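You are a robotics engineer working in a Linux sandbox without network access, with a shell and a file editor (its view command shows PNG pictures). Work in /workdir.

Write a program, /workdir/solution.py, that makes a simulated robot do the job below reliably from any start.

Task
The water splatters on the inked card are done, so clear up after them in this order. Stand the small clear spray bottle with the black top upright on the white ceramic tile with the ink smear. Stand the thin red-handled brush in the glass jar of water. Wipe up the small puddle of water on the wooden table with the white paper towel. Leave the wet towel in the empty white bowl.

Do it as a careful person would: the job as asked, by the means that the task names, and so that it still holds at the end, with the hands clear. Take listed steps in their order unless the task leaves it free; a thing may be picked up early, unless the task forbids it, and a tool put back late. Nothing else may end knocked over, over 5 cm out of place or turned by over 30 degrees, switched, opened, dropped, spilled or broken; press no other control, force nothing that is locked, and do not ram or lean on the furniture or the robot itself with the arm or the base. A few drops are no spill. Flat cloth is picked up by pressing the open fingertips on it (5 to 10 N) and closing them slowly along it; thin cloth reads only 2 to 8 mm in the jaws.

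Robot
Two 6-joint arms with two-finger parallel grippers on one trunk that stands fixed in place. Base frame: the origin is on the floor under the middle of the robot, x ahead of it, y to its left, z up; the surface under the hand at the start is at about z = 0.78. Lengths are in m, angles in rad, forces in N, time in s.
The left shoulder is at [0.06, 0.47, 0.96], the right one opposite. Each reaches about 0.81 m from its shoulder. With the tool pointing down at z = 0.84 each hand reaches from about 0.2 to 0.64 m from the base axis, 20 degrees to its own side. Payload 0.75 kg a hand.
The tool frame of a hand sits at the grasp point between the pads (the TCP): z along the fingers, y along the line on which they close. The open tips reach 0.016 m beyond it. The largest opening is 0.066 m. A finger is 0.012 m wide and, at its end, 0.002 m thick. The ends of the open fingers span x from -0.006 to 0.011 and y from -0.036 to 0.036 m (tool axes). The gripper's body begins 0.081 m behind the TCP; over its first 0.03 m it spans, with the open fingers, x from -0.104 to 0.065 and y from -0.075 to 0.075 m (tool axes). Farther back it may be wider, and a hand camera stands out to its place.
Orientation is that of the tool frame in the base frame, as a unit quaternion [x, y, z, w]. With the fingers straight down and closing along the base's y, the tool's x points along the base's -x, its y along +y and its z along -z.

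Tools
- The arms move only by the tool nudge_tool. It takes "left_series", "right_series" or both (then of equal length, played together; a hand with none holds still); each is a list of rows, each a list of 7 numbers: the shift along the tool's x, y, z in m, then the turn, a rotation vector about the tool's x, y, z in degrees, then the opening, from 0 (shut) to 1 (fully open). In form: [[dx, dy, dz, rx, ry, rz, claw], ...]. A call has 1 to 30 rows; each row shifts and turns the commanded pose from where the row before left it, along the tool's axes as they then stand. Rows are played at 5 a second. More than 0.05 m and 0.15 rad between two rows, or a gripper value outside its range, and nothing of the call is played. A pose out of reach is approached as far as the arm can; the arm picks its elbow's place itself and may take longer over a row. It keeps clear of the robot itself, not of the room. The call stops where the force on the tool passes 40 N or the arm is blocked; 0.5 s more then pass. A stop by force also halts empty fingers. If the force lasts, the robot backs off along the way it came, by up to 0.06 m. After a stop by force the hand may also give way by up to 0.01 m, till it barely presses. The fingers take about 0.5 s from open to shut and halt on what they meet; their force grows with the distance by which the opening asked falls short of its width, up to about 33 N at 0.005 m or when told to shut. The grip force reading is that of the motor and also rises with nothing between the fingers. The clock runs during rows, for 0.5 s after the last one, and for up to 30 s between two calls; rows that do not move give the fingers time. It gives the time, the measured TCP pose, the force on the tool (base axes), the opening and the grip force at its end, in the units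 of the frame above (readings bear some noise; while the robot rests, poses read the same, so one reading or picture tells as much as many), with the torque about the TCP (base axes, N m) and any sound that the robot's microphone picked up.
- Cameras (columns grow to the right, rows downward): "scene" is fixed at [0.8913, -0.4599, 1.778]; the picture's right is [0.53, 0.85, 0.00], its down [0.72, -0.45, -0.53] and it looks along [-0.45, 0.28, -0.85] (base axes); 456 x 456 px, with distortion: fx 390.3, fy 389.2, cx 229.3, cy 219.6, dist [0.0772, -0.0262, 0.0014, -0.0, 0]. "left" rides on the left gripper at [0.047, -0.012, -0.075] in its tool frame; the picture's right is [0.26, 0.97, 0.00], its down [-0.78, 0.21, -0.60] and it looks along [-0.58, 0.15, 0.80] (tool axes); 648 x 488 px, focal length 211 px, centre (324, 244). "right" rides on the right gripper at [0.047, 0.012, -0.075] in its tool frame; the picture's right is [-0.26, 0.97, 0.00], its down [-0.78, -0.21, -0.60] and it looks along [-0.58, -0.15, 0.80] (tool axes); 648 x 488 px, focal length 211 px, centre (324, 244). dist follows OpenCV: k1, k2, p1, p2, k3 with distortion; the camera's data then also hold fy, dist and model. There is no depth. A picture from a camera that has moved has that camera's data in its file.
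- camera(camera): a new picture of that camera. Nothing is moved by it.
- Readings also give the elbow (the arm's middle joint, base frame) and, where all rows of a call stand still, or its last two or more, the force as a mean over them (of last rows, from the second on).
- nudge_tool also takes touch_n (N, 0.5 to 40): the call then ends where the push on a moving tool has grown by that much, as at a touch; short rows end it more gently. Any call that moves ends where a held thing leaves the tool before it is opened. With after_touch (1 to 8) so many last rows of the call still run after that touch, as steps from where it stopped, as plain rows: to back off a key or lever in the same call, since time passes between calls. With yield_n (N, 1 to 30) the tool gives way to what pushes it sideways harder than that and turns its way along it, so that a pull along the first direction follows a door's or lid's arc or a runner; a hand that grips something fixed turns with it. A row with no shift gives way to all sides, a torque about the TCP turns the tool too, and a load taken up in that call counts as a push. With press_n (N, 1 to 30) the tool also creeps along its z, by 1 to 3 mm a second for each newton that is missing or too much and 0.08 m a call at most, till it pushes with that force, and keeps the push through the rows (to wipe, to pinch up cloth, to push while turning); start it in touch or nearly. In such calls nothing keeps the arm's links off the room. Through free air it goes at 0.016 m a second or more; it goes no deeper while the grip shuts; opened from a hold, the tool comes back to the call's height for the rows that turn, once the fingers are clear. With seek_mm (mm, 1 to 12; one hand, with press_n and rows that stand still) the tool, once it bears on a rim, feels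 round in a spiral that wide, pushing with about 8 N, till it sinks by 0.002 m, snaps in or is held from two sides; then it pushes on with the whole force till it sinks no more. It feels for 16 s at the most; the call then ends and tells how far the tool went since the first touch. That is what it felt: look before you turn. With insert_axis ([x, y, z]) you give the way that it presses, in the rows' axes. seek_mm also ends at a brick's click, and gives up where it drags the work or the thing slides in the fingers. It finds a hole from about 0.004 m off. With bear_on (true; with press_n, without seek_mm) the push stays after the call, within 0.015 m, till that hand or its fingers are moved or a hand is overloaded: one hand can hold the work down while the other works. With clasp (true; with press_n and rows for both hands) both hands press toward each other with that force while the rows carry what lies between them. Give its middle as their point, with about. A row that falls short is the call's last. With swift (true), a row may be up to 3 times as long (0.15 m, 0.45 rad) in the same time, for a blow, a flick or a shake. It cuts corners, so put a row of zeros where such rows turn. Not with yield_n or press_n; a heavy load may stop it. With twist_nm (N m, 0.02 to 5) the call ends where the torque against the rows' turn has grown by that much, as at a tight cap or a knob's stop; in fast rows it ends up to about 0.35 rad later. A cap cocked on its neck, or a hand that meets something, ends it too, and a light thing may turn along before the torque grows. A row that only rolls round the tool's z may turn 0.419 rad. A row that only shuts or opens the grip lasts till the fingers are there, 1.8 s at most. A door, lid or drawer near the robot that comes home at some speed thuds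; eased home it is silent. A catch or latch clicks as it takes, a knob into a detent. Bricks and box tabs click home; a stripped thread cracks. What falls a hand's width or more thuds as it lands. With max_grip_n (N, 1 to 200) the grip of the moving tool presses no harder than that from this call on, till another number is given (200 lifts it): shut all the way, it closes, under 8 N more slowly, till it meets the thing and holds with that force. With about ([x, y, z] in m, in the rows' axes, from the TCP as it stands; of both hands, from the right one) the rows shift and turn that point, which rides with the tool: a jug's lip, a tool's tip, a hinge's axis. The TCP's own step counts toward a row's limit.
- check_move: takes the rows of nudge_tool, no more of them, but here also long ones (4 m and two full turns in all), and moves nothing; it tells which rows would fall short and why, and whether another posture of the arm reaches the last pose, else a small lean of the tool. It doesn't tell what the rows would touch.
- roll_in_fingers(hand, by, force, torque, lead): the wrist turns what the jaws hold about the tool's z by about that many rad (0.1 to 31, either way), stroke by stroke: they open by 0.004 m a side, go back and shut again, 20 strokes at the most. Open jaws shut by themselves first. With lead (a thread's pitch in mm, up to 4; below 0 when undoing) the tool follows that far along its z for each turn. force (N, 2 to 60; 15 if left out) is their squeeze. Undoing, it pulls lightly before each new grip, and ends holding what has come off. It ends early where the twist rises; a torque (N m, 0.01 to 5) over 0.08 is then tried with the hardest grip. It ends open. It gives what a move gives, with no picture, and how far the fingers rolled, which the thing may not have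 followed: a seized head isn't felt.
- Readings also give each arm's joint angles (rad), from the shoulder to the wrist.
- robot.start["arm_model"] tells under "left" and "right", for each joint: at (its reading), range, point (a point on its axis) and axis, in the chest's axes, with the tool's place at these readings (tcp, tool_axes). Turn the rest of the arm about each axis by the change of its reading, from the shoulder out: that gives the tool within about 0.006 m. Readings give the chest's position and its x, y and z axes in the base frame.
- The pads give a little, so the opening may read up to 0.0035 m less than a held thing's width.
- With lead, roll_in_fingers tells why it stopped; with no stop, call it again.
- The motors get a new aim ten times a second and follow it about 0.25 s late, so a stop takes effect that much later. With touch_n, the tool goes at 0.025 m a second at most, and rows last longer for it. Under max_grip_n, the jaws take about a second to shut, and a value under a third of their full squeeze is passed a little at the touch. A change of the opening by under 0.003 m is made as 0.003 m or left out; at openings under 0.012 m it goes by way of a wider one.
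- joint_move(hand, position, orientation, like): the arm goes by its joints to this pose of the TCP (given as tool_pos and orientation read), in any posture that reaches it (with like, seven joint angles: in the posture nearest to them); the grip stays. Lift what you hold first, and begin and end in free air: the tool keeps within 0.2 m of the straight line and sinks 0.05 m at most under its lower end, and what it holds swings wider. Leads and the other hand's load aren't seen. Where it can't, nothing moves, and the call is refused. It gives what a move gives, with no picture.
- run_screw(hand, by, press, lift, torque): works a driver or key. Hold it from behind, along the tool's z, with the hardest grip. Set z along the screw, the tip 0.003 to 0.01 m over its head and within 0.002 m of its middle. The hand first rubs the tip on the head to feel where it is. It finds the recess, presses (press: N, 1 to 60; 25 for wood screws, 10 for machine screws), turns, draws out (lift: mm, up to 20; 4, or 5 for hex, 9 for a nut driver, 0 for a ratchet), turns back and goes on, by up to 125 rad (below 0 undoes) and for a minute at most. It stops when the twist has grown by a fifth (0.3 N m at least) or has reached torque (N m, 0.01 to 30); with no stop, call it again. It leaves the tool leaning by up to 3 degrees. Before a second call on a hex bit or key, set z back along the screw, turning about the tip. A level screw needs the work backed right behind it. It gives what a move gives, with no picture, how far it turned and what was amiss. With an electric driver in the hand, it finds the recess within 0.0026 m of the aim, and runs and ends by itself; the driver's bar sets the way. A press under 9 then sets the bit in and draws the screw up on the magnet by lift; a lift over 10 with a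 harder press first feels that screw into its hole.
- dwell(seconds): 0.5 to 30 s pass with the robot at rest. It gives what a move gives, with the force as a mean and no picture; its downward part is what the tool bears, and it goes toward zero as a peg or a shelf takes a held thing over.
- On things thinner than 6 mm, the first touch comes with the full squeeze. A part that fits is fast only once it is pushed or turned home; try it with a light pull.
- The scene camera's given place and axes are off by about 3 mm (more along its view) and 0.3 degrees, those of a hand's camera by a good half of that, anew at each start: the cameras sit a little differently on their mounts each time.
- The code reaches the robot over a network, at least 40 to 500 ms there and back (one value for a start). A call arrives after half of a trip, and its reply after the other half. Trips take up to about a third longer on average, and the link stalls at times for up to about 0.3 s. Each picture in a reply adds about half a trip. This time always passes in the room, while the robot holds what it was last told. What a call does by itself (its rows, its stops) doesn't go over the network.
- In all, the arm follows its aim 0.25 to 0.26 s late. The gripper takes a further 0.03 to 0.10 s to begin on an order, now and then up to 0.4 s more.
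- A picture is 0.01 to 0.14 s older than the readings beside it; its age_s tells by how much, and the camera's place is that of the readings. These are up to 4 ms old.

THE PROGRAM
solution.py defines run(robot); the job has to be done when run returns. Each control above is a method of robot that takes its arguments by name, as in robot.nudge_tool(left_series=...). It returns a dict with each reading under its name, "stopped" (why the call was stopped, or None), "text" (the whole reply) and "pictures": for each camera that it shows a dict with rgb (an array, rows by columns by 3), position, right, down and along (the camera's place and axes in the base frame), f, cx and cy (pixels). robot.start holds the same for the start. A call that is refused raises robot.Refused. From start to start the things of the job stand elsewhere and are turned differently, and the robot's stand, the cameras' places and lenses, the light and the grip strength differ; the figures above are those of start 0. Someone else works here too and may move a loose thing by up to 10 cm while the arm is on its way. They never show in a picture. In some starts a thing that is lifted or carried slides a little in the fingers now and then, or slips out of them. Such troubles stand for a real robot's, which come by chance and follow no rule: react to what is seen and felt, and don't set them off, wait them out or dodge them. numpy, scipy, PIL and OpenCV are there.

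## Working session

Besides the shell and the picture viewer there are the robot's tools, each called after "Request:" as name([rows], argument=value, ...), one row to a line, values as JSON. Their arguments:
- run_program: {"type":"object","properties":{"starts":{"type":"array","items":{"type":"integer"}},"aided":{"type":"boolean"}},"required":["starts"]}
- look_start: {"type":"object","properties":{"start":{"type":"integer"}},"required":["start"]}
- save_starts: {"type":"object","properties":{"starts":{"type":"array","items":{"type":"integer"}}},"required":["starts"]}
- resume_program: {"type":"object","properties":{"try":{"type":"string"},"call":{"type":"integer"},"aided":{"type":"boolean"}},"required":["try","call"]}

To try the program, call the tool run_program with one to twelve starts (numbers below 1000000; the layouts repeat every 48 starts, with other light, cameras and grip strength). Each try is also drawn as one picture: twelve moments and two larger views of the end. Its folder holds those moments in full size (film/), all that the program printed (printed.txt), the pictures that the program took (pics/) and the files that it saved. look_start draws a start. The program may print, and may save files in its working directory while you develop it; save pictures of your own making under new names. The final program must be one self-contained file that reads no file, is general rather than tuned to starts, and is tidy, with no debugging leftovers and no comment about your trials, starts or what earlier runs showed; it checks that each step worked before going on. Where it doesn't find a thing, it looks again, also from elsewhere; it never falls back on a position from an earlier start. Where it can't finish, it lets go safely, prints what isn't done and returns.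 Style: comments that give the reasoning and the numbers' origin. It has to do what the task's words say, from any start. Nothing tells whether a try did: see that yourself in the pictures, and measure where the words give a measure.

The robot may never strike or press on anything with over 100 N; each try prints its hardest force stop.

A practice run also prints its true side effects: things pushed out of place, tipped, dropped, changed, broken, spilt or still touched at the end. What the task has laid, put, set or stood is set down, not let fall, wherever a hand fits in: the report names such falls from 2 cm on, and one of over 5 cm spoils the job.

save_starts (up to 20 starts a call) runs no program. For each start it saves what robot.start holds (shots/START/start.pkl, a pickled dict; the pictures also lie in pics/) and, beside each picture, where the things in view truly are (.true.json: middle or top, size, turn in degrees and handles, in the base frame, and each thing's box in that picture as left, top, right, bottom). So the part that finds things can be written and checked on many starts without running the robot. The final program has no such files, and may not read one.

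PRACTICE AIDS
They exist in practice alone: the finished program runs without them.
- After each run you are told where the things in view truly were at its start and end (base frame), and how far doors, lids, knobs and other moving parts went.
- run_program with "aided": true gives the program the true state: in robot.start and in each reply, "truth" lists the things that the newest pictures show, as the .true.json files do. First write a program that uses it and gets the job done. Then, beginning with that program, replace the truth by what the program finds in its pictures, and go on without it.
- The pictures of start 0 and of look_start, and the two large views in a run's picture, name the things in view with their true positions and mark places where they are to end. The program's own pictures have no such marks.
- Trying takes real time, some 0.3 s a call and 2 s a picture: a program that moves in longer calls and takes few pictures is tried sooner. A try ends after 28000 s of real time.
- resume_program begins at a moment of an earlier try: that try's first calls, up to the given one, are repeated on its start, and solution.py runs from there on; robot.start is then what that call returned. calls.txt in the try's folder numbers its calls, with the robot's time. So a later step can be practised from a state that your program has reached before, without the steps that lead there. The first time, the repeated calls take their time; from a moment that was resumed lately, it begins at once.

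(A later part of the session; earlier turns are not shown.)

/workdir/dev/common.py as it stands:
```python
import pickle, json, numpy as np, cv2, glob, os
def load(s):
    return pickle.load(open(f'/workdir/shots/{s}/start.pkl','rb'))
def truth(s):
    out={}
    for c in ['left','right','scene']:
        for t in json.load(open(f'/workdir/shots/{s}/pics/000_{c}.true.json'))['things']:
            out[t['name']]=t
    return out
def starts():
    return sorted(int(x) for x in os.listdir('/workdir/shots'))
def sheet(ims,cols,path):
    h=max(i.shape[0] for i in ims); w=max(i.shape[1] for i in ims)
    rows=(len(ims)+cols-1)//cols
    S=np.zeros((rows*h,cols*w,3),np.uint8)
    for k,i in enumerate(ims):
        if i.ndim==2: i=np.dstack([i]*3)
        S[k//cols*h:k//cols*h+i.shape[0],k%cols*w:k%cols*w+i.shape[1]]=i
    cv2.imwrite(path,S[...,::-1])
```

```bash
cd /workdir/runs/004_start0; ls . pics film; grep -v -E "^left_|chest|elbow|torque" printed.txt | sed -e "s/keys \[.*\] pics/pics/" | cut -c1-400; head -20 calls.txt
```

```text
.:
calls.txt
film
film.png
pics
printed.txt
solution.py

film:
00_0s.png
01_5s.png
02_5s.png
03_11s.png
04_16s.png
05_22s.png
06_22s.png
07_28s.png
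08_34s.png
09_34s.png
10_34s.png
11_34s.png

pics:
000_left.json
000_left.png
000_right.json
000_right.png
000_scene.json
000_scene.png
033_right.json
033_right.png
036_right.json
036_right.png
041_right.json
041_right.png
043_right.json
043_right.png
046_scene.json
046_scene.png
['Refused', 'start']
clock: 0.8
right_tool_pos: [0.3237, -0.2648, 1.0844]
right_orientation: [-0.001, 1.0, -0.002, -0.004]
right_force: [2.1, 2.0, 3.5]
right_mean force: [1.93, 1.06, 2.6]
right_opening: 0.066
right_gripper_force: 0.0
right_joint angles: [0.66, -0.075, 0.0, 1.578, 0.002, 1.649, 0.658]
right joints allow a turn about the tool's z of: [2.269, -3.665]
1.6924660205841064
1.6 [0.3237, -0.2648, 1.0844] [-0.001, 1.0, -0.002, -0.004]
2.3 [0.3237, -0.2648, 1.0843] [-0.001, 1.0, -0.002, -0.004]
3.1 [0.3237, -0.2648, 1.0843] [-0.001, 1.0, -0.002, -0.004]
fwd 5.2 [0.4802, -0.2643, 1.0046] [-0.001, 1.0, -0.001, -0.003] [-18.1, -8.5, -7.5]
6.0 [0.4811, -0.2641, 1.005] [-0.001, 1.0, 0.0, -0.002] [-18.8, -8.0, -7.1]
6.8 [0.4812, -0.2641, 1.0051] [0.0, 1.0, 0.0, -0.002] [-18.9, -8.2, -5.9]
7.5 [0.4813, -0.2641, 1.0052] [0.0, 1.0, 0.0, -0.002] [-16.6, -8.2, -4.9]
up3 8.3 [0.4819, -0.2645, 1.0078] [-0.001, 1.0, -0.001, -0.003] [-19.3, -8.5, -7.3]
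up3 9.1 [0.4823, -0.2643, 1.0112] [-0.001, 1.0, -0.001, -0.003] [-19.7, -9.1, -7.3]
up3 9.8 [0.4822, -0.2645, 1.0133] [0.0, 1.0, -0.001, -0.003] [-19.4, -9.1, -8.3]
up3 10.6 [0.4823, -0.2645, 1.0153] [0.0, 1.0, -0.001, -0.004] [-18.3, -8.4, -8.1]
dn3 11.4 [0.4831, -0.2641, 1.0155] [0.0, 1.0, 0.0, -0.001] [3.7, 1.9, 6.8]
dn3 12.2 [0.4834, -0.264, 1.0139] [0.0, 1.0, 0.001, 0.0] [4.6, 2.3, 7.4]
dn3 12.9 [0.4828, -0.2642, 1.0093] [0.0, 1.0, 0.0, -0.003] [5.9, 3.8, 6.5]
dn3 13.7 [0.4828, -0.2644, 1.0057] [0.0, 1.0, 0.0, -0.003] [7.1, 3.4, 7.4]
y3 14.4 [0.4825, -0.2639, 1.0054] [-0.001, 1.0, 0.0, -0.003] [-8.1, -4.8, -1.4]
y3 15.2 [0.4821, -0.2605, 1.0053] [-0.001, 1.0, -0.001, -0.003] [-19.3, -9.3, -7.1]
y3 16.0 [0.4823, -0.258, 1.0052] [-0.001, 1.0, -0.001, -0.003] [-19.3, -9.6, -8.3]
y3 16.8 [0.482, -0.255, 1.0051] [-0.001, 1.0, -0.001, -0.003] [-19.9, -11.4, -7.6]
-y3 17.6 [0.4822, -0.2549, 1.0052] [-0.001, 1.0, -0.001, -0.003] [-12.7, -5.1, -3.3]
-y3 18.3 [0.4832, -0.257, 1.0039] [-0.001, 1.0, -0.001, -0.003] [7.1, 4.5, 6.7]
-y3 19.1 [0.4835, -0.2604, 1.0008] [-0.001, 1.0, -0.002, -0.006] [11.2, 5.4, 6.0]
-y3 19.9 [0.4843, -0.2632, 0.999] [-0.001, 1.0, -0.003, -0.007] [13.0, 6.9, 5.6]
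back 22.0 [0.3264, -0.2628, 1.0794] [-0.001, 1.0, -0.004, -0.007] [13.5, 9.5, 5.4]
== check pics []
right hand would fall short: row 2 (row 2: the arm is stretched; short by 0.297 m and 0.0 rad; no clear posture reaches the last pose from here)
== check pics []
every row is in reach
clock: 23.3
right_tool_pos: [0.3255, -0.2634, 1.0792]
right_orientation: [-0.001, 1.0, -0.005, -0.009]
right_force: [12.9, 9.3, 5.7]
right_mean force: [12.67, 9.12, 5.33]
right_opening: 0.0
right_gripper_force: 23.6
right_joint angles: [0.661, -0.063, 0.0, 1.58, 0.002, 1.644, 0.658]
right joints allow a turn about the tool's z of: [2.269, -3.665]
== cam pics ['right']
taken
clock: 24.7
right_tool_pos: [0.3013, -0.3492, 0.9934]
right_orientation: [0.0, 1.0, -0.005, -0.014]
right_force: [12.7, 6.6, 3.9]
right_opening: 0.0
right_gripper_force: 23.6
right_joint angles: [0.463, -0.246, 0.0, 2.061, 0.003, 1.358, 0.461]
25.9 [0.3004, -0.3495, 0.9933] [0.0, 1.0, -0.004, -0.011] [12.8, 6.9, 3.6]
clock: 27.0
right_tool_pos: [0.3002, -0.3496, 0.9932]
right_orientation: [0.0, 1.0, -0.004, -0.011]
right_force: [11.0, 6.1, 2.5]
right_mean force: [12.12, 6.57, 3.45]
right_opening: 0.0658
right_gripper_force: 0.1
right_joint angles: [0.463, -0.253, 0.0, 2.068, 0.003, 1.353, 0.461]
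28.4 [0.2975, -0.1557, 0.8469] [0.0, 1.0, -0.007, -0.005] [-8.6, -11.7, 1.9]
clock: 29.8
right_tool_pos: [0.2977, -0.1535, 0.8392]
right_orientation: [0.001, 1.0, -0.007, -0.006]
right_force: [-2.5, -2.9, -2.9]
right_opening: 0.0658
right_gripper_force: 0.2
right_joint angles: [0.925, 0.358, 0.0, 1.864, 0.002, 0.939, 0.925]
right joints allow a turn about the tool's z of: [2.094, -3.84]
stopped in row 4 (right hand): the force on the tool changed by as much as was asked; the commanded pose now lies on the row's line, as far along as the tool got
clock: 32.0
right_tool_pos: [0.3001, -0.1496, 0.8231]
right_orientation: [0.001, 1.0, -0.001, -0.002]
right_force: [2.1, 2.0, 6.1]
right_mean force: [-1.37, -1.83, 3.93]
right_opening: 0.0658
right_gripper_force: 0.1
right_joint angles: [0.927, 0.394, 0.0, 1.868, 0.003, 0.883, 0.925]
right joints allow a turn about the tool's z of: [2.094, -3.84]
clock: 33.7
right_tool_pos: [0.2966, -0.155, 0.8541]
right_orientation: [0.001, 1.0, -0.019, -0.016]
right_force: [-1.1, -1.7, -9.5]
right_opening: 0.0658
right_gripper_force: 0.1
right_joint angles: [0.927, 0.34, 0.0, 1.831, 0.002, 1.021, 0.927]
right joints allow a turn about the tool's z of: [2.094, -3.84]
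1 0.8 s nudge_tool
2 1.6 s nudge_tool
3 2.3 s nudge_tool
4 3.1 s nudge_tool
5 5.2 s nudge_tool
6 6.0 s nudge_tool
7 6.8 s nudge_tool
8 7.5 s nudge_tool
9 8.3 s nudge_tool
10 9.1 s nudge_tool
11 9.8 s nudge_tool
12 10.6 s nudge_tool
13 11.4 s nudge_tool
14 12.2 s nudge_tool
15 12.9 s nudge_tool
16 13.7 s nudge_tool
17 14.4 s nudge_tool
18 15.2 s nudge_tool
19 16.0 s nudge_tool
20 16.8 s nudge_tool
```

```bash
cd /workdir/dev; cat > geo.py <<'E'
import numpy as np, cv2
from scipy.spatial.transform import Rotation as Rot
class View:
    def __init__(s,p):
        s.rgb=p['rgb']; s.pos=np.array(p['position'],float)
        R=np.array([p['right'],p['down'],p['along']],float).T
        s.R=Rot.from_matrix(R).as_matrix()
        s.f=np.array([p['f'],p.get('fy',p['f'])]); s.c=np.array([p['cx'],p['cy']],float)
        s.dist=np.array(p.get('dist',[0]*5),float)
    def project(s,P):
        q=(np.asarray(P,float)-s.pos)@s.R
        z=np.maximum(q[...,2],1e-3)
        x,y=q[...,0]/z,q[...,1]/z
        k1,k2,p1,p2,k3=s.dist
        r2=np.minimum(x*x+y*y,1.2); g=1+r2*(k1+r2*(k2+r2*k3))
        uv=np.stack([x*g+2*p1*x*y+p2*(r2+2*x*x), y*g+p1*(r2+2*y*y)+2*p2*x*y],-1)*s.f+s.c
        uv[q[...,2]<1e-3]=-1e4
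        return uv
    def top(s,x0,x1,y0,y1,res,z=0.78,img=None):
        X,Y=np.meshgrid(np.arange(x0,x1,res),np.arange(y0,y1,res),indexing='ij')
        uv=s.project(np.dstack([X,Y,np.full_like(X,z)])).astype(np.float32)
        return cv2.remap(s.rgb if img is None else img,uv[...,0],uv[...,1],cv2.INTER_CUBIC)
E
python3 -c "
from common import *; from geo import *
acc=[]
for s in starts():
    t=truth(s); b=t['mister bottle']['centre']; dx,dy=b[0]-0.42,b[1]
    v=View(load(s)['pictures']['scene'])
    T=v.top(0.1+dx,1.1+dx-1e-6,-0.6+dy,0.9+dy-1e-6,0.001).astype(np.float16)
    g=np.median(T[150:350,650:850].reshape(-1,3).astype(np.float32),axis=0)
    m=T.max(2)<5
    T=T/g.astype(np.float16)*np.array([170,145,105],np.float16); T[m]=np.nan
    acc.append(T)
A=np.stack(acc); M=np.concatenate([np.nanmedian(A[:,i:i+50].astype(np.float32),axis=0) for i in range(0,1000,50)])
cv2.imwrite('map.png',np.nan_to_num(M).clip(0,255).astype(np.uint8)[...,::-1])
" 2>&1 | grep -v Warn
```

```text
(no output)
```

View /workdir/dev/map.png

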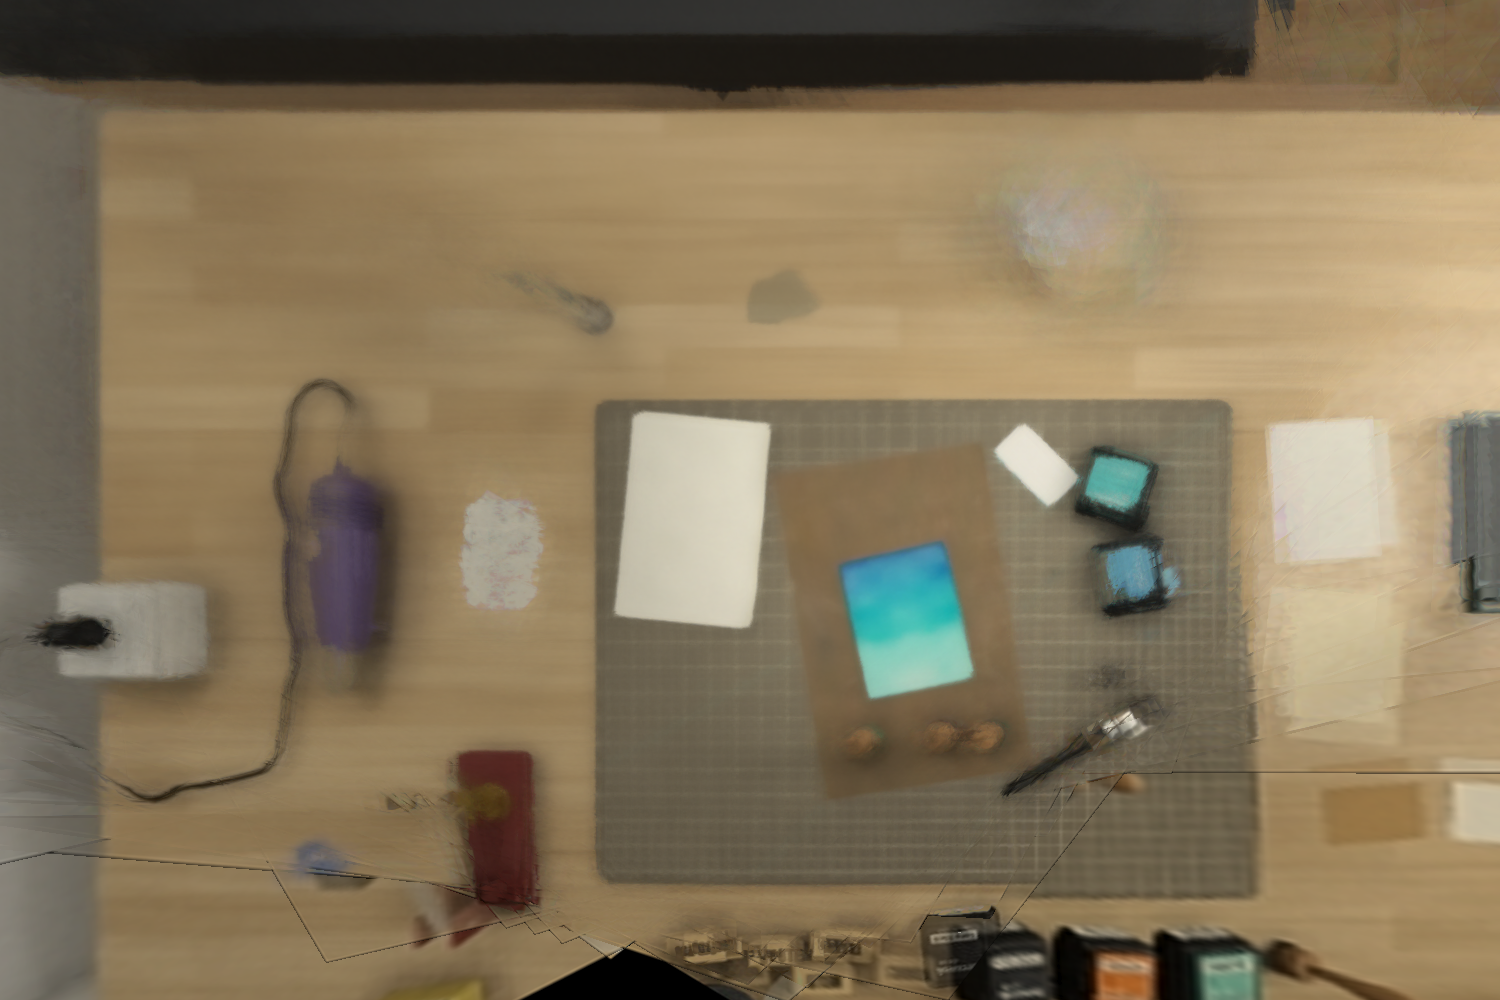

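```bash
cd /workdir/dev; cat > reg.py <<'E'
from geo import *
import copy
TZ=0.78
def blur(a,s): return cv2.GaussianBlur(a,(0,0),s)
def feats(rgb):
    L=np.log(rgb.astype(np.float32)+12)
    return np.dstack([L.mean(2),1.5*(L[...,0]-L[...,2]),2*(L[...,0]-L[...,1])])
def dark(rgb):
    g=blur(rgb.max(2).astype(np.float32),1)
    return g<0.4*np.percentile(g,85)
def register(hand,scene,tcp,R0=None,dbg=False,search=True):
    k=3
    h,w=hand.rgb.shape[:2]; h//=k; w//=k
    F=feats(cv2.resize(hand.rgb[:h*k,:w*k],(w,h),interpolation=cv2.INTER_AREA))
    ker=lambda n: cv2.getStructuringElement(cv2.MORPH_ELLIPSE,(n,n))
    d=cv2.dilate(cv2.morphologyEx(dark(hand.rgb).astype(np.uint8),cv2.MORPH_OPEN,ker(7)),ker(9))
    mh=cv2.resize(d[:h*k,:w*k].astype(np.float32),(w,h),interpolation=cv2.INTER_AREA)<0.01
    S=feats(scene.rgb)
    ms=1-cv2.dilate(cv2.morphologyEx(dark(scene.rgb).astype(np.uint8),cv2.MORPH_OPEN,ker(4)),ker(5)).astype(np.float32)
    u,v=np.meshgrid(np.arange(w)*k+(k-1)/2,np.arange(h)*k+(k-1)/2)
    rays=np.dstack([(u-hand.c[0])/hand.f[0],(v-hand.c[1])/hand.f[1],np.ones_like(u)])
    def pose(x):
        D=Rot.from_rotvec(x[:3]).as_matrix()
        return D@hand.R, tcp+x[3:]+D@(hand.pos-tcp)
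    def warp(x):
        R,p=pose(x); dd=rays@R.T
        t=(TZ-p[2])/np.minimum(dd[...,2],-1e-3); P=p+dd*t[...,None]
        uv=scene.project(P).astype(np.float32)
        m=mh&(dd[...,2]<-0.15*np.linalg.norm(dd,axis=2))&(P[...,0]>0.2)&(P[...,0]<0.98)&(cv2.remap(ms,uv[...,0],uv[...,1],cv2.INTER_LINEAR)>0.99)
        return cv2.remap(S,uv[...,0],uv[...,1],cv2.INTER_LINEAR),m,P,R,p
    def band(A,m,s):
        mf=m.astype(np.float32); Am=A*mf[...,None]
        return blur(Am,s)/(blur(mf,s)[...,None]+1e-4)-blur(Am,4*s)/(blur(mf,4*s)[...,None]+1e-4)
    def score(x,s):
        W,m,*_=warp(x); a=np.tanh(band(F,m,s)[m]/0.15); b=np.tanh(band(W,m,s)[m]/0.15)
        return (a*b).sum()/np.sqrt((a*a).sum()*(b*b).sum()+1e-9)
    x=np.zeros(6) if R0 is None else R0.copy()
    prior=np.diag(1/np.array([0.08]*3+[0.008]*3)**2)
    for s,n in [(5,6),(3,6),(1.5,6),(1,8)]:
        for it in range(n):
            W,m,P,R,p=warp(x)
            a=band(F,m,s); b=band(W,m,s)
            g=(a+b)/2; gy,gx=np.gradient(g,axis=(0,1))
            mm=cv2.erode(m.astype(np.uint8),ker(3))>0
            q=(P[mm]-p)@R; f=hand.f[0]/k
            du=f*(R[:,0]/q[:,2:]-R[:,2]*q[:,:1]/q[:,2:]**2); dv=f*(R[:,1]/q[:,2:]-R[:,2]*q[:,1:2]/q[:,2:]**2)
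            G=gx[mm][...,None]*du[:,None]+gy[mm][...,None]*dv[:,None]
            J=np.concatenate([np.cross((P[mm]-tcp-x[3:])[:,None],G),G],2)
            r=(a-b)[mm]
            e=blur(((a-b)**2).sum(2)*m,2*s)[mm]/blur(m.astype(np.float32),2*s)[mm]
            wt=1/(e+0.02**2)/(12*s*s)
            H=np.einsum('n,nci,ncj->ij',wt,J,J,optimize=True)+prior; gr=np.einsum('n,nci,nc->i',wt,J,r,optimize=True)-prior@x
            dx=np.linalg.solve(H,gr); x=x+1.3*dx
    sd=np.sqrt(np.diag(np.linalg.inv(H)))
    if dbg: return x,score(x,1),sd,(a,b,m)
    return x,score(x,1),sd
if __name__=='__main__':
    from common import *
    import time
    np.set_printoptions(precision=1,suppress=True,linewidth=200)
    ims=[]
    for s in range(24):
        st=load(s); sc=View(st['pictures']['scene'])
        for hnd in ['left','right']:
            t=time.time()
            x,q,sd,(a,b,m)=register(View(st['pictures'][hnd]),sc,np.array(st[hnd+'_tool_pos']),dbg=True)
            print(s,hnd[0],np.degrees(x[:3]),x[3:]*1000,'q %.2f'%q,np.degrees(sd[:3]),sd[3:]*1000,'%.1fs'%(time.time()-t))
            if s<6: ims+= [cv2.resize((128+400*z*m[...,None]).clip(0,255).astype(np.uint8),None,fx=1.3,fy=1.3) for z in (a,b)]
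    sheet(ims,6,'a.png')
E
python3 reg.py
```

```text
0 l [-2.8  3.9  2.4] [-5.8  8.1  5.2] q 0.75 [0.1 0.1 0.1] [0.7 1.  0.8] 0.6s
0 r [-7.2 -2.1  4.7] [15.1 -2.8 -1.7] q 0.73 [0.1 0.2 0. ] [1.  0.8 0.8] 0.6s
1 l [-1.   0.3 -1.4] [-6.5 -1.5  1.4] q 0.66 [0.1 0.2 0.1] [1.1 1.3 0.9] 0.6s
1 r [-3.3 -2.7 -2.6] [ 0.7 -3.1 -3.5] q 0.66 [0.1 0.2 0.1] [1.1 1.  0.6] 0.6s
2 l [-2.4  1.   1.6] [ 7.8 -7.6 -2.1] q 0.62 [0.1 0.1 0.1] [0.8 1.  0.7] 0.6s
2 r [ 1.8 -0.  -1. ] [ 6.6 -1.  -0.8] q 0.81 [0.1 0.2 0.1] [0.8 1.1 0.5] 0.5s
3 l [-2.1 -2.3 -3.3] [  1.6 -13.    4.5] q 0.71 [0.1 0.1 0.1] [0.7 1.1 0.8] 0.6s
3 r [-1.7  0.9 -0.1] [ 4.9 -3.9 -2.3] q 0.76 [0.2 0.2 0.1] [1.3 1.4 1.2] 0.5s
4 l [-0.9  0.1 -2.7] [ 3.6 -8.7  0.8] q 0.68 [0.1 0.1 0.1] [0.6 0.9 0.8] 0.6s
4 r [ 2.2 -2.4 -0.4] [2.7 0.5 2.5] q 0.78 [0.1 0.1 0.1] [0.7 0.8 0.9] 0.5s
5 l [1.7 2.7 1.4] [ 0.3 12.6 -2.2] q 0.68 [0.1 0.1 0.1] [0.8 0.9 0.7] 0.6s
5 r [-2.3 -0.2  3.2] [ 1.9  0.1 -2.3] q 0.82 [0.1 0.2 0. ] [0.8 0.9 0.6] 0.6s
6 l [-3.6  1.6  0.8] [ 0.9 -6.4 -4.1] q 0.76 [0.1 0.1 0.1] [0.8 0.8 0.5] 0.6s
6 r [-0.5 -0.3  1.2] [ 7.3  0.8 -4.3] q 0.76 [0.2 0.3 0.1] [1.4 1.3 1.3] 0.5s
7 l [ 1.   1.8 -1.3] [ 9.9  1.7 -0.4] q 0.75 [0.1 0.2 0.1] [1.  1.1 0.9] 0.5s
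7 r [3.6 0.4 0.1] [-0.9  7.2 -1.1] q 0.71 [0.1 0.2 0. ] [0.8 0.9 0.5] 0.6s
8 l [ 1.1  0.  -3.3] [-5.2 -1.6  2.1] q 0.66 [0.1 0.1 0.1] [0.7 0.8 0.6] 0.6s
8 r [-0.1 -2.5  2.6] [ 0.4 -1.9  1.8] q 0.61 [0.2 0.2 0.1] [1.3 1.4 0.9] 0.6s
9 l [-2.1  4.  -0.8] [-6.1 10.8  1.7] q 0.75 [0.1 0.2 0.1] [1.1 1.1 1. ] 0.5s
9 r [-0.3  0.1  1.4] [-1.6  9.8 -0.8] q 0.77 [0.1 0.2 0.1] [0.8 1.  0.8] 0.5s
10 l [-1.1  2.6  1.5] [ 7.3 -9.7 -2.9] q 0.61 [0.1 0.2 0.1] [0.9 0.9 0.8] 0.6s
10 r [-0.8 -1.4 -2.9] [12.7 -5.8  1.7] q 0.67 [0.1 0.2 0.1] [0.8 1.  0.7] 0.6s
11 l [-0.9 -1.6 -1.1] [ 8.9 -8.9  0.2] q 0.65 [0.1 0.2 0.1] [1.  1.  0.9] 0.6s
11 r [2.3 3.7 0.7] [ 5.8 -7.5  8. ] q 0.74 [0.1 0.1 0.1] [0.8 1.  0.6] 0.5s
12 l [-1.3  0.8 -3.5] [ 5.5 -5.4  1. ] q 0.71 [0.1 0.2 0.1] [0.9 1.1 1. ] 0.5s
12 r [-0.1  0.7 -1.1] [ 4.9 -5.2 -1.7] q 0.76 [0.1 0.1 0.1] [0.7 0.9 0.6] 0.7s
13 l [-2.3  0.4 -0.5] [ 4.  -5.7 -0.9] q 0.65 [0.1 0.2 0.1] [1.1 1.  0.8] 0.5s
13 r [ 0.2 -0.5 -0.7] [11.4 -5.3 -4.1] q 0.81 [0.1 0.2 0. ] [0.9 0.8 0.5] 0.6s
14 l [ 3.7 -1.6  1.4] [-1.4 15.   4.6] q 0.77 [0.1 0.2 0.1] [1.  0.8 0.9] 0.5s
14 r [-0.5  2.2 -0.9] [-4.   4.1  7.2] q 0.74 [0.1 0.2 0.1] [0.9 1.2 0.8] 0.5s
15 l [-0.5  0.1  1. ] [-7.8 -9.8  4.8] q 0.74 [0.1 0.1 0.1] [0.7 1.  0.9] 0.5s
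15 r [ 0.5  1.5 -1.4] [-3.9 -6.1  3.5] q 0.73 [0.1 0.2 0.1] [1.4 1.2 0.7] 0.5s
16 l [ 0.6 -0.2  2.2] [ 1.6 -5.7 -2.4] q 0.71 [0.2 0.2 0.1] [1.  1.5 0.8] 0.5s
16 r [-0.1  1.2  2.7] [-2.8 -7.2  0.7] q 0.71 [0.1 0.1 0.1] [0.6 0.6 0.5] 0.5s
17 l [-0.4  1.   3.9] [ 5.5 12.3  3.4] q 0.71 [0.1 0.1 0.1] [0.7 0.9 0.7] 0.5s
17 r [-0.6 -1.9  2.5] [ 8.6 11.1  0.4] q 0.78 [0.1 0.2 0.1] [0.9 1.2 0.9] 0.4s
18 l [ 1.5  2.6 -0.1] [-2.7 14.3  6.4] q 0.78 [0.1 0.1 0.1] [0.9 0.8 0.8] 0.5s
18 r [-0.2  2.5  3.5] [-2.7 -2.5 -3.1] q 0.86 [0.1 0.2 0.1] [1.1 1.2 1.4] 0.4s
19 l [ 0.8  3.2 -1.9] [7.2 6.  3.8] q 0.68 [0.1 0.1 0. ] [0.8 0.6 0.6] 0.5s
19 r [-0.6  3.8 -1.3] [  0.9 -12.1  -0.9] q 0.81 [0.1 0.1 0.1] [0.8 1.  0.7] 0.4s
20 l [ 2.4 -3.3  0.7] [ 1.7 -1.8 -3.5] q 0.63 [0.1 0.2 0.1] [0.9 1.  0.9] 0.5s
20 r [ 4.4  3.1 -0.7] [-5.1  5.5 -0.7] q 0.71 [0.1 0.1 0.1] [0.8 1.  0.7] 0.5s
21 l [ 1.1 -0.9  1.6] [10.   5.1  1.5] q 0.62 [0.2 0.2 0.1] [1.5 1.7 1.3] 0.4s
21 r [ 0.1 -3.7 -0.2] [-0.1  3.4  6.6] q 0.72 [0.1 0.1 0.1] [0.8 1.  0.6] 0.5s
22 l [-1.5  2.7 -1.4] [ 2.8  4.3 -0.9] q 0.58 [0.1 0.1 0.1] [0.7 0.8 0.6] 0.5s
22 r [-0.3  0.3  1.7] [7.1 3.  0.2] q 0.68 [0.1 0.1 0.1] [0.8 0.9 0.7] 0.6s
23 l [ 1.5 -1.7 -2.3] [ 6.6  1.4 -1.6] q 0.61 [0.1 0.1 0.1] [0.7 1.2 0.9] 0.6s
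23 r [ 4.1 -1.1  4.5] [ 2.3  6.8 -4. ] q 0.71 [0.1 0.2 0. ] [1.  0.7 0.4] 0.6s
```

View /workdir/dev/a.png

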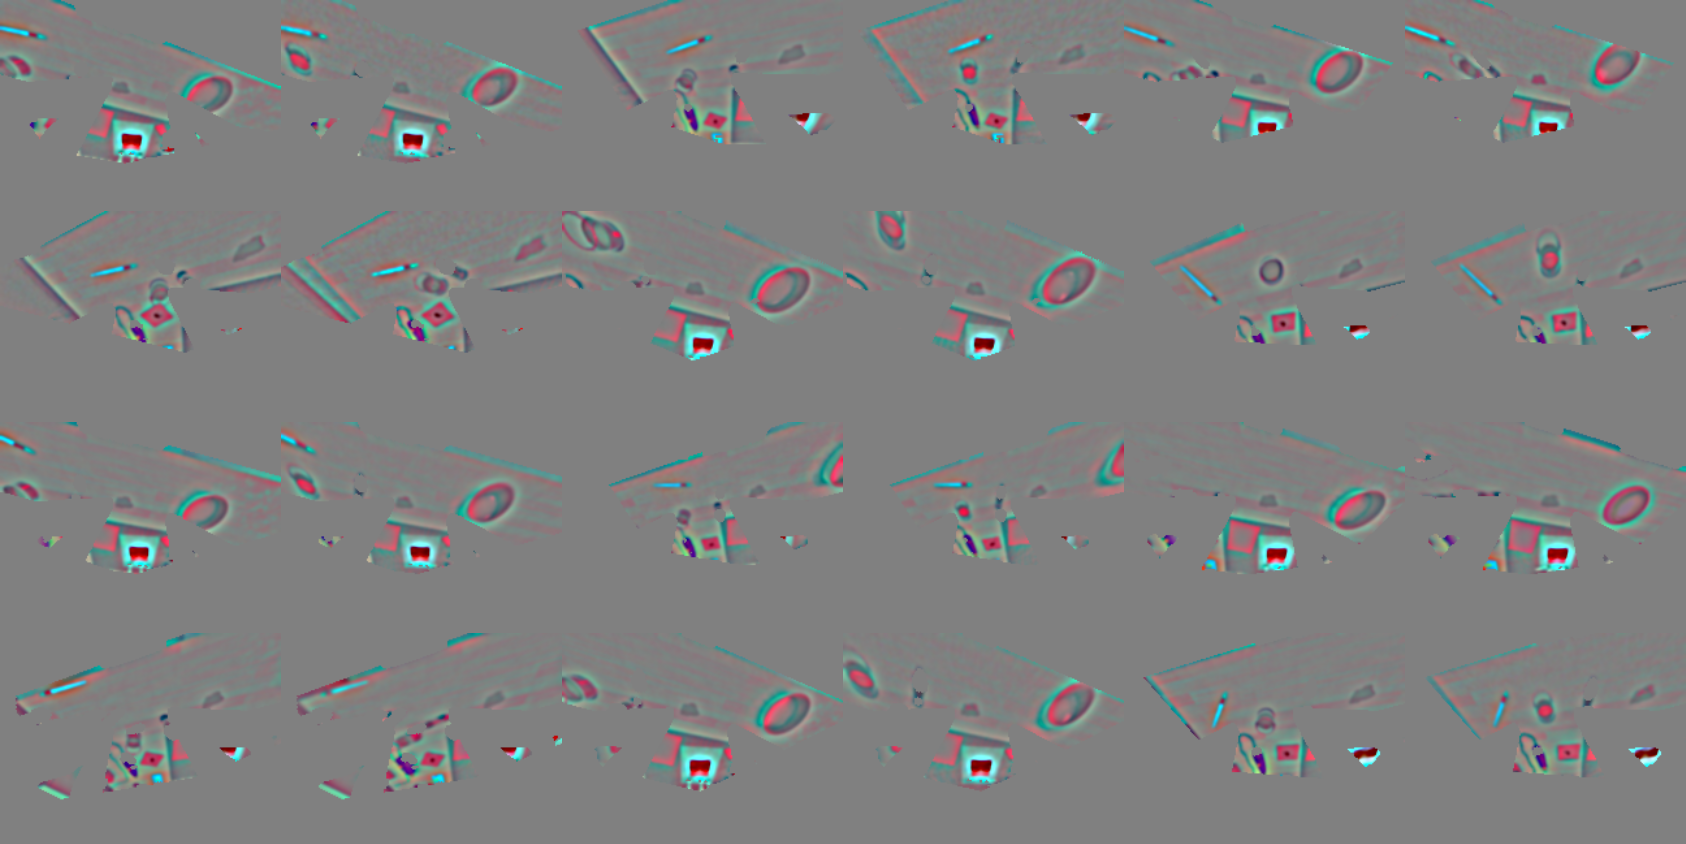

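```bash
cd /workdir/dev; cat > lib0.py <<'E'
import numpy as np, pickle, cv2
from scipy.spatial.transform import Rotation as Rot
np.set_printoptions(precision=4,suppress=True,linewidth=200)
UP=np.array([0,0,1.])
def turn(v): return Rot.from_rotvec(v).as_matrix()
def rotvec(R): return Rot.from_matrix(R).as_rotvec()
def attitude(az,lean,roll=0):
    return turn(UP*az)@turn([0,-lean,0])@np.diag([-1.,1,-1])@turn(UP*roll)
LOG=[]
class Arm:
    def __init__(s,robot,name,start):
        s.robot=robot; s.name=name; m=start['arm_model'][name]
        k=[0,1,3,4,5,6]; s.k=k
        c=np.array(start['chest position'])
        s.at=np.array(m['at'])[k]; s.lim=np.array(m['range'])[k]; s.pt=np.array(m['point'])[k]+c
        s.ax=np.array(m['axis'])[k]; s.ax/=np.linalg.norm(s.ax,axis=1)[:,None]
        s.tcp=np.array(m['tcp'])+c; s.axes=Rot.from_matrix(np.array(m['tool_axes']).T).as_matrix()
        s.read(start); s.ap,s.aR=s.p.copy(),s.R.copy(); s.claw=1.
        s.off=np.zeros(3); s.skew=np.eye(3)
    def read(s,r):
        n=s.name+'_'; s.r=r
        s.p=np.array(r[n+'tool_pos']); s.R=Rot.from_quat(r[n+'orientation']).as_matrix(); s.q=np.array(r[n+'joint angles'])[s.k]
        s.open=r[n+'opening']; s.F=np.array(r.get(n+'mean force',r[n+'force']))
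    def fk(s,q):
        R=np.eye(3); t=np.zeros(3); A=[];P=[]
        for a,p,T in zip(s.ax,s.pt,turn(s.ax*(q-s.at)[:,None])):
            A.append(R@a); P.append(R@p+t); t=t+R@(p-T@p); R=R@T
        e=R@s.tcp+t; A=np.array(A)
        return e,R@s.axes,np.vstack([np.cross(A,e-np.array(P)).T,A.T])
    def ik(s,p,R,q):
        q=q.copy()
        for i in range(60):
            e,E,J=s.fk(q); d=np.r_[p-e,rotvec(R@E.T)]
            if np.abs(d).max()<2e-4: return q
            st=J.T@np.linalg.solve(J@J.T+1e-4*np.eye(6),d); q=np.clip(q+st*min(1,.4/np.abs(st).max()),*s.lim.T)
        return None
    def az(s,p): return np.arctan2(p[1]-s.pt[1,1],p[0]-s.pt[1,0])
    def play(s,rows,tag='',**kw):
        r=s.robot.nudge_tool(**{s.name+'_series':[[float(x) for x in w] for w in rows]},**kw); s.read(r)
        for w in rows:
            s.ap=s.ap+s.aR@w[:3]; s.aR=s.aR@turn(np.radians(w[3:6]))
        print('%5.1f'%r['clock'],s.name[0],tag,'p',s.p,'err',np.round((s.p-s.ap)*1e3,1),np.round(np.degrees(rotvec(s.aR.T@s.R)),1),'q',np.round(s.q,2),'F',np.round(s.F,1),'o',s.open,r[s.name+'_gripper_force'],r['stopped'] or '', [l for l in r['text'].split('\n') if not l.startswith(('left','right','chest','clock','stopped'))] or '')
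        return r
    def go(s,p,R=None,step=0.025,claw=None,tag='',**kw):
        p=np.array(p,float)-s.off; R=s.aR if R is None else R@s.skew.T
        if claw is not None: s.claw=claw
        w=rotvec(s.aR.T@R); d=p-s.ap
        n=int(max(1,np.ceil(np.linalg.norm(d)/step),np.ceil(np.linalg.norm(w)/0.11)))
        rows=[np.r_[(s.aR@turn(w*i/n)).T@d/n,np.degrees(w)/n,s.claw] for i in range(n)]
        for i in range(0,n,30):
            r=s.play(rows[i:i+30],tag,**kw)
            if r['stopped']: s.ap=s.p.copy(); break
        return r
    def hold(s,n=2,claw=None,tag='hold',**kw):
        if claw is not None: s.claw=claw
        return s.play([np.r_[np.zeros(6),s.claw]]*n,tag,**kw)
    def snap(s,cam=None,tag=''):
        r=s.robot.camera(camera=cam or s.name); p=r['pictures'][cam or s.name]
        LOG.append(dict(cam=cam or s.name,arm=s.name,pic=p,p=s.p,R=s.R,q=s.q,open=s.open,truth=r.get('truth'),tag=tag))
        s.truth={t['name']:t for t in r.get('truth') or []}
        return p
def dump(): pickle.dump(LOG,open('log.pkl','wb'))
E
cat lib0.py > ../solution.py; cat >> ../solution.py <<'E'
def run(robot):
    R=Arm(robot,'right',robot.start); L=Arm(robot,'left',robot.start); d=np.radians
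    L.go([0.2,0.62,1.1],attitude(0.8,0)); R.go([0.25,-0.6,1.1],attitude(-0.6,0))
    print(list(robot.camera(camera='scene').keys()))
    R.snap('scene')
    for p,az,lean in [([.3,-.4,1.05],0,0),([.35,-.3,1.0],0,0),([.35,-.3,1.0],70,0),([.45,-.3,1.0],140,0),([.5,-.3,1.0],190,0),([.35,-.3,1.0],70,0),([.4,-.2,1.0],-70,0),([.5,-.2,1.0],-130,0),([.3,-.1,.95],0,0),([.3,-.1,.85],0,0),([.3,-.35,.84],7,0),([.3,-.35,.84],90,25),([.3,-.3,.97],0,0),([.55,-.2,.97],30,0),([.65,-.25,.95],20,30),([.72,-.25,.92],20,50),([.76,-.25,.9],17.5,60),([.78,-.25,.88],17,65),([.79,-.25,.88],17,65),([.5,-.3,1.0],20,10)]:
        R.go(p,attitude(d(az),d(lean)),tag=str((az,lean))); R.hold(); R.snap(tag=str((p,az,lean)))
        e,E,_=R.fk(R.q); print('   fk err',(e-R.p)*1e3,np.degrees(rotvec(E.T@R.R)))
    dump()
E
```

```text
(no output)
```

Request:
run_program(starts=[0], aided=true)

```text
start 0: the program ran to its end; ended at 83 s after 64 calls; force stops 0; side effects: none; picture: runs/005_start0/film.png
truly, at the start (base frame, m): mister bottle middle [0.42, -0.2, 0.831], turned -90.0 degrees; palette tile middle [0.718, -0.301, 0.783], turned 151.0 degrees; round brush middle [0.313, -0.357, 0.784], turned 97.0 degrees; water jar middle [0.426, -0.385, 0.823], turned -146.0 degrees; paper towel middle [0.62, -0.104, 0.784], its own corners [[0.525, -0.026, 0.785], [0.512, -0.163, 0.784], [0.716, -0.183, 0.785], [0.729, -0.046, 0.787]], 100% lying open; water dish middle [0.317, 0.305, 0.803], turned -84.0 degrees; spray button middle [0.42, -0.2, 0.904], slid to -0.0 (shut 0.0, open 0.006); spray top middle [0.42, -0.2, 0.843], turned -90.0 degrees; heat tool switch middle [0.65, -0.43, 0.834], slid to 0.0 (shut 0.0, open 0.012); card offcut middle [0.566, 0.237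, 0.783], its own corners [[0.578, 0.281, 0.783], [0.522, 0.225, 0.783], [0.554, 0.193, 0.783], [0.61, 0.25, 0.783]], 100% lying open
truly, at the end (base frame, m): mister bottle middle [0.42, -0.2, 0.831], turned -90.0 degrees; palette tile middle [0.718, -0.301, 0.783], turned 151.0 degrees; round brush middle [0.313, -0.357, 0.784], turned 97.0 degrees; water jar middle [0.426, -0.385, 0.823], turned -146.0 degrees; paper towel middle [0.62, -0.104, 0.784], its own corners [[0.525, -0.026, 0.785], [0.512, -0.163, 0.784], [0.716, -0.183, 0.785], [0.729, -0.046, 0.787]], 100% lying open; water dish middle [0.317, 0.305, 0.803], turned -84.0 degrees; spray button middle [0.42, -0.2, 0.904], slid to -0.0 (shut 0.0, open 0.006); spray top middle [0.42, -0.2, 0.843], turned -90.0 degrees; heat tool switch middle [0.65, -0.43, 0.834], slid to 0.0 (shut 0.0, open 0.012); heat tool middle [0.687, -0.43, 0.805], turned -90.0 degrees; heat tool cord middle [0.722, -0.548, 0.807]; embossing press lever middle [0.908, -0.3, 0.853], turned to -18.0 degrees (shut -18.0, open 0.0); heat tool plug middle [0.73, -0.635, 0.841], turned -90.0 degrees
truly, parts that move: spray button slides from 0 (shut) to 6 (open) mm: -0 at the start, -0 to -0 on the way, -0 at the end; heat tool switch slides from 0 (shut) to 12 (open) mm: 0 at the start, 0 to 0 on the way, 0 at the end; embossing press lever turns from -18 (shut) to 0 (open) degrees: -18 at the start, -18 to -18 on the way, -18 at the end
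    1.74 -0.01] F [-26.  -13.9  -7.5] o 0.066 0.1  
 66.8 r hold p [ 0.5466 -0.198   0.9698] err [-3.4  2.  -0.2] [-0.2 -0.1  0.3] q [ 0.51  0.83  0.56  0.    1.74 -0.01] F [-29.4 -15.5  -8.8] o 0.066 0.0  
   fk err [ 0.3877 -0.2967  0.3158] [-0.0518  0.0265  0.0011]
 68.6 r (20, 30) p [ 0.6463 -0.2481  0.925 ] err [ -3.7   1.9 -25. ] [-0.2  2.6 -0.1] q [ 0.36  0.7   1.03 -0.    0.93  0.01] F [28.1 12.1  0. ] o 0.066 0.0  
 69.6 r hold p [ 0.6466 -0.2482  0.9254] err [ -3.4   1.8 -24.6] [-0.3  2.3  0. ] q [ 0.36  0.7   1.03 -0.    0.92  0.01] F [27.8 11.1  0.2] o 0.066 0.1  
   fk err [ 0.3811 -0.6461  1.1144] [-0.0672  0.0884  0.0715]
 71.1 r (20, 50) p [ 0.7175 -0.2499  0.9198] err [-2.5  0.1 -0.2] [-0.1  0.9  0.2] q [ 0.32  0.78  1.06  0.06  0.44 -0.08] F [-15.1  -4.9   1.6] o 0.066 0.0  
 72.0 r hold p [ 0.7189 -0.2494  0.9211] err [-1.1  0.6  1.1] [-0.2  0.3  0.1] q [ 0.31  0.78  1.06  0.07  0.43 -0.09] F [-9.9 -2.2  3.4] o 0.066 0.0  
   fk err [-0.0431 -0.4313  0.1214] [-0.0265 -0.0067 -0.0554]
 73.1 r (17.5, 60) p [ 0.7566 -0.247   0.8957] err [-3.4  3.  -4.3] [-0.3  1.1  0.1] q [ 0.31  0.93  0.96  0.02  0.23 -0.01] F [-25.2  -7.5   3. ] o 0.066 0.0  
 74.1 r hold p [ 0.7575 -0.2471  0.8959] err [-2.5  2.9 -4.1] [-0.3  0.8 -0.1] q [ 0.31  0.93  0.96  0.01  0.22 -0.01] F [-24.6  -7.8   3.3] o 0.066 0.1  
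   fk err [-0.412   0.0465 -0.8962] [ 0.0362 -0.1164 -0.115 ]
 75.4 r (17, 65) p [ 0.7769 -0.2473  0.875 ] err [-3.1  2.7 -5. ] [-0.2  0.9  0.2] q [0.3  1.03 0.88 0.   0.11 0.  ] F [-27.   -8.8   4.8] o 0.066 0.1  
 76.4 r hold p [ 0.7776 -0.2473  0.8758] err [-2.4  2.7 -4.2] [-0.2  0.7  0.2] q [0.3  1.03 0.87 0.   0.11 0.  ] F [-27.8  -9.1   4.7] o 0.066 0.1  
   fk err [-0.3207  0.6678  0.4373] [ 0.0588 -0.0171  0.0051]
 77.2 r (17, 65) p [ 0.7893 -0.2476  0.8762] err [-0.7  2.4 -3.8] [-0.2  0.5  0.4] q [ 0.3   1.09  0.75  0.03  0.17 -0.03] F [-30.9  -8.6   3.4] o 0.066 0.2  
 78.2 r hold p [ 0.79   -0.2475  0.8763] err [ 0.   2.5 -3.7] [-0.1  0.5  0.5] q [ 0.3   1.1   0.75  0.03  0.18 -0.03] F [-33.   -7.4   3.7] o 0.066 0.1  
   fk err [-0.4517  0.2488 -0.3755] [ 0.1128 -0.1494  0.1407]
 81.5 r (20, 10) p [ 0.5043 -0.2999  0.9865] err [  4.3   0.1 -13.5] [-0.2  1.1  0.3] q [0.37 0.31 1.41 0.   1.27 0.02] F [17.9  7.   2. ] o 0.066 0.0  
 82.4 r hold p [ 0.5028 -0.2999  0.9866] err [  2.8   0.1 -13.4] [-0.3  1.4  0.2] q [0.37 0.31 1.41 0.   1.28 0.02] F [16.6  5.8 -0.2] o 0.066 0.0  
   fk err [-0.2395  0.3299  0.0111] [-0.0806 -0.0069 -0.0019]
```

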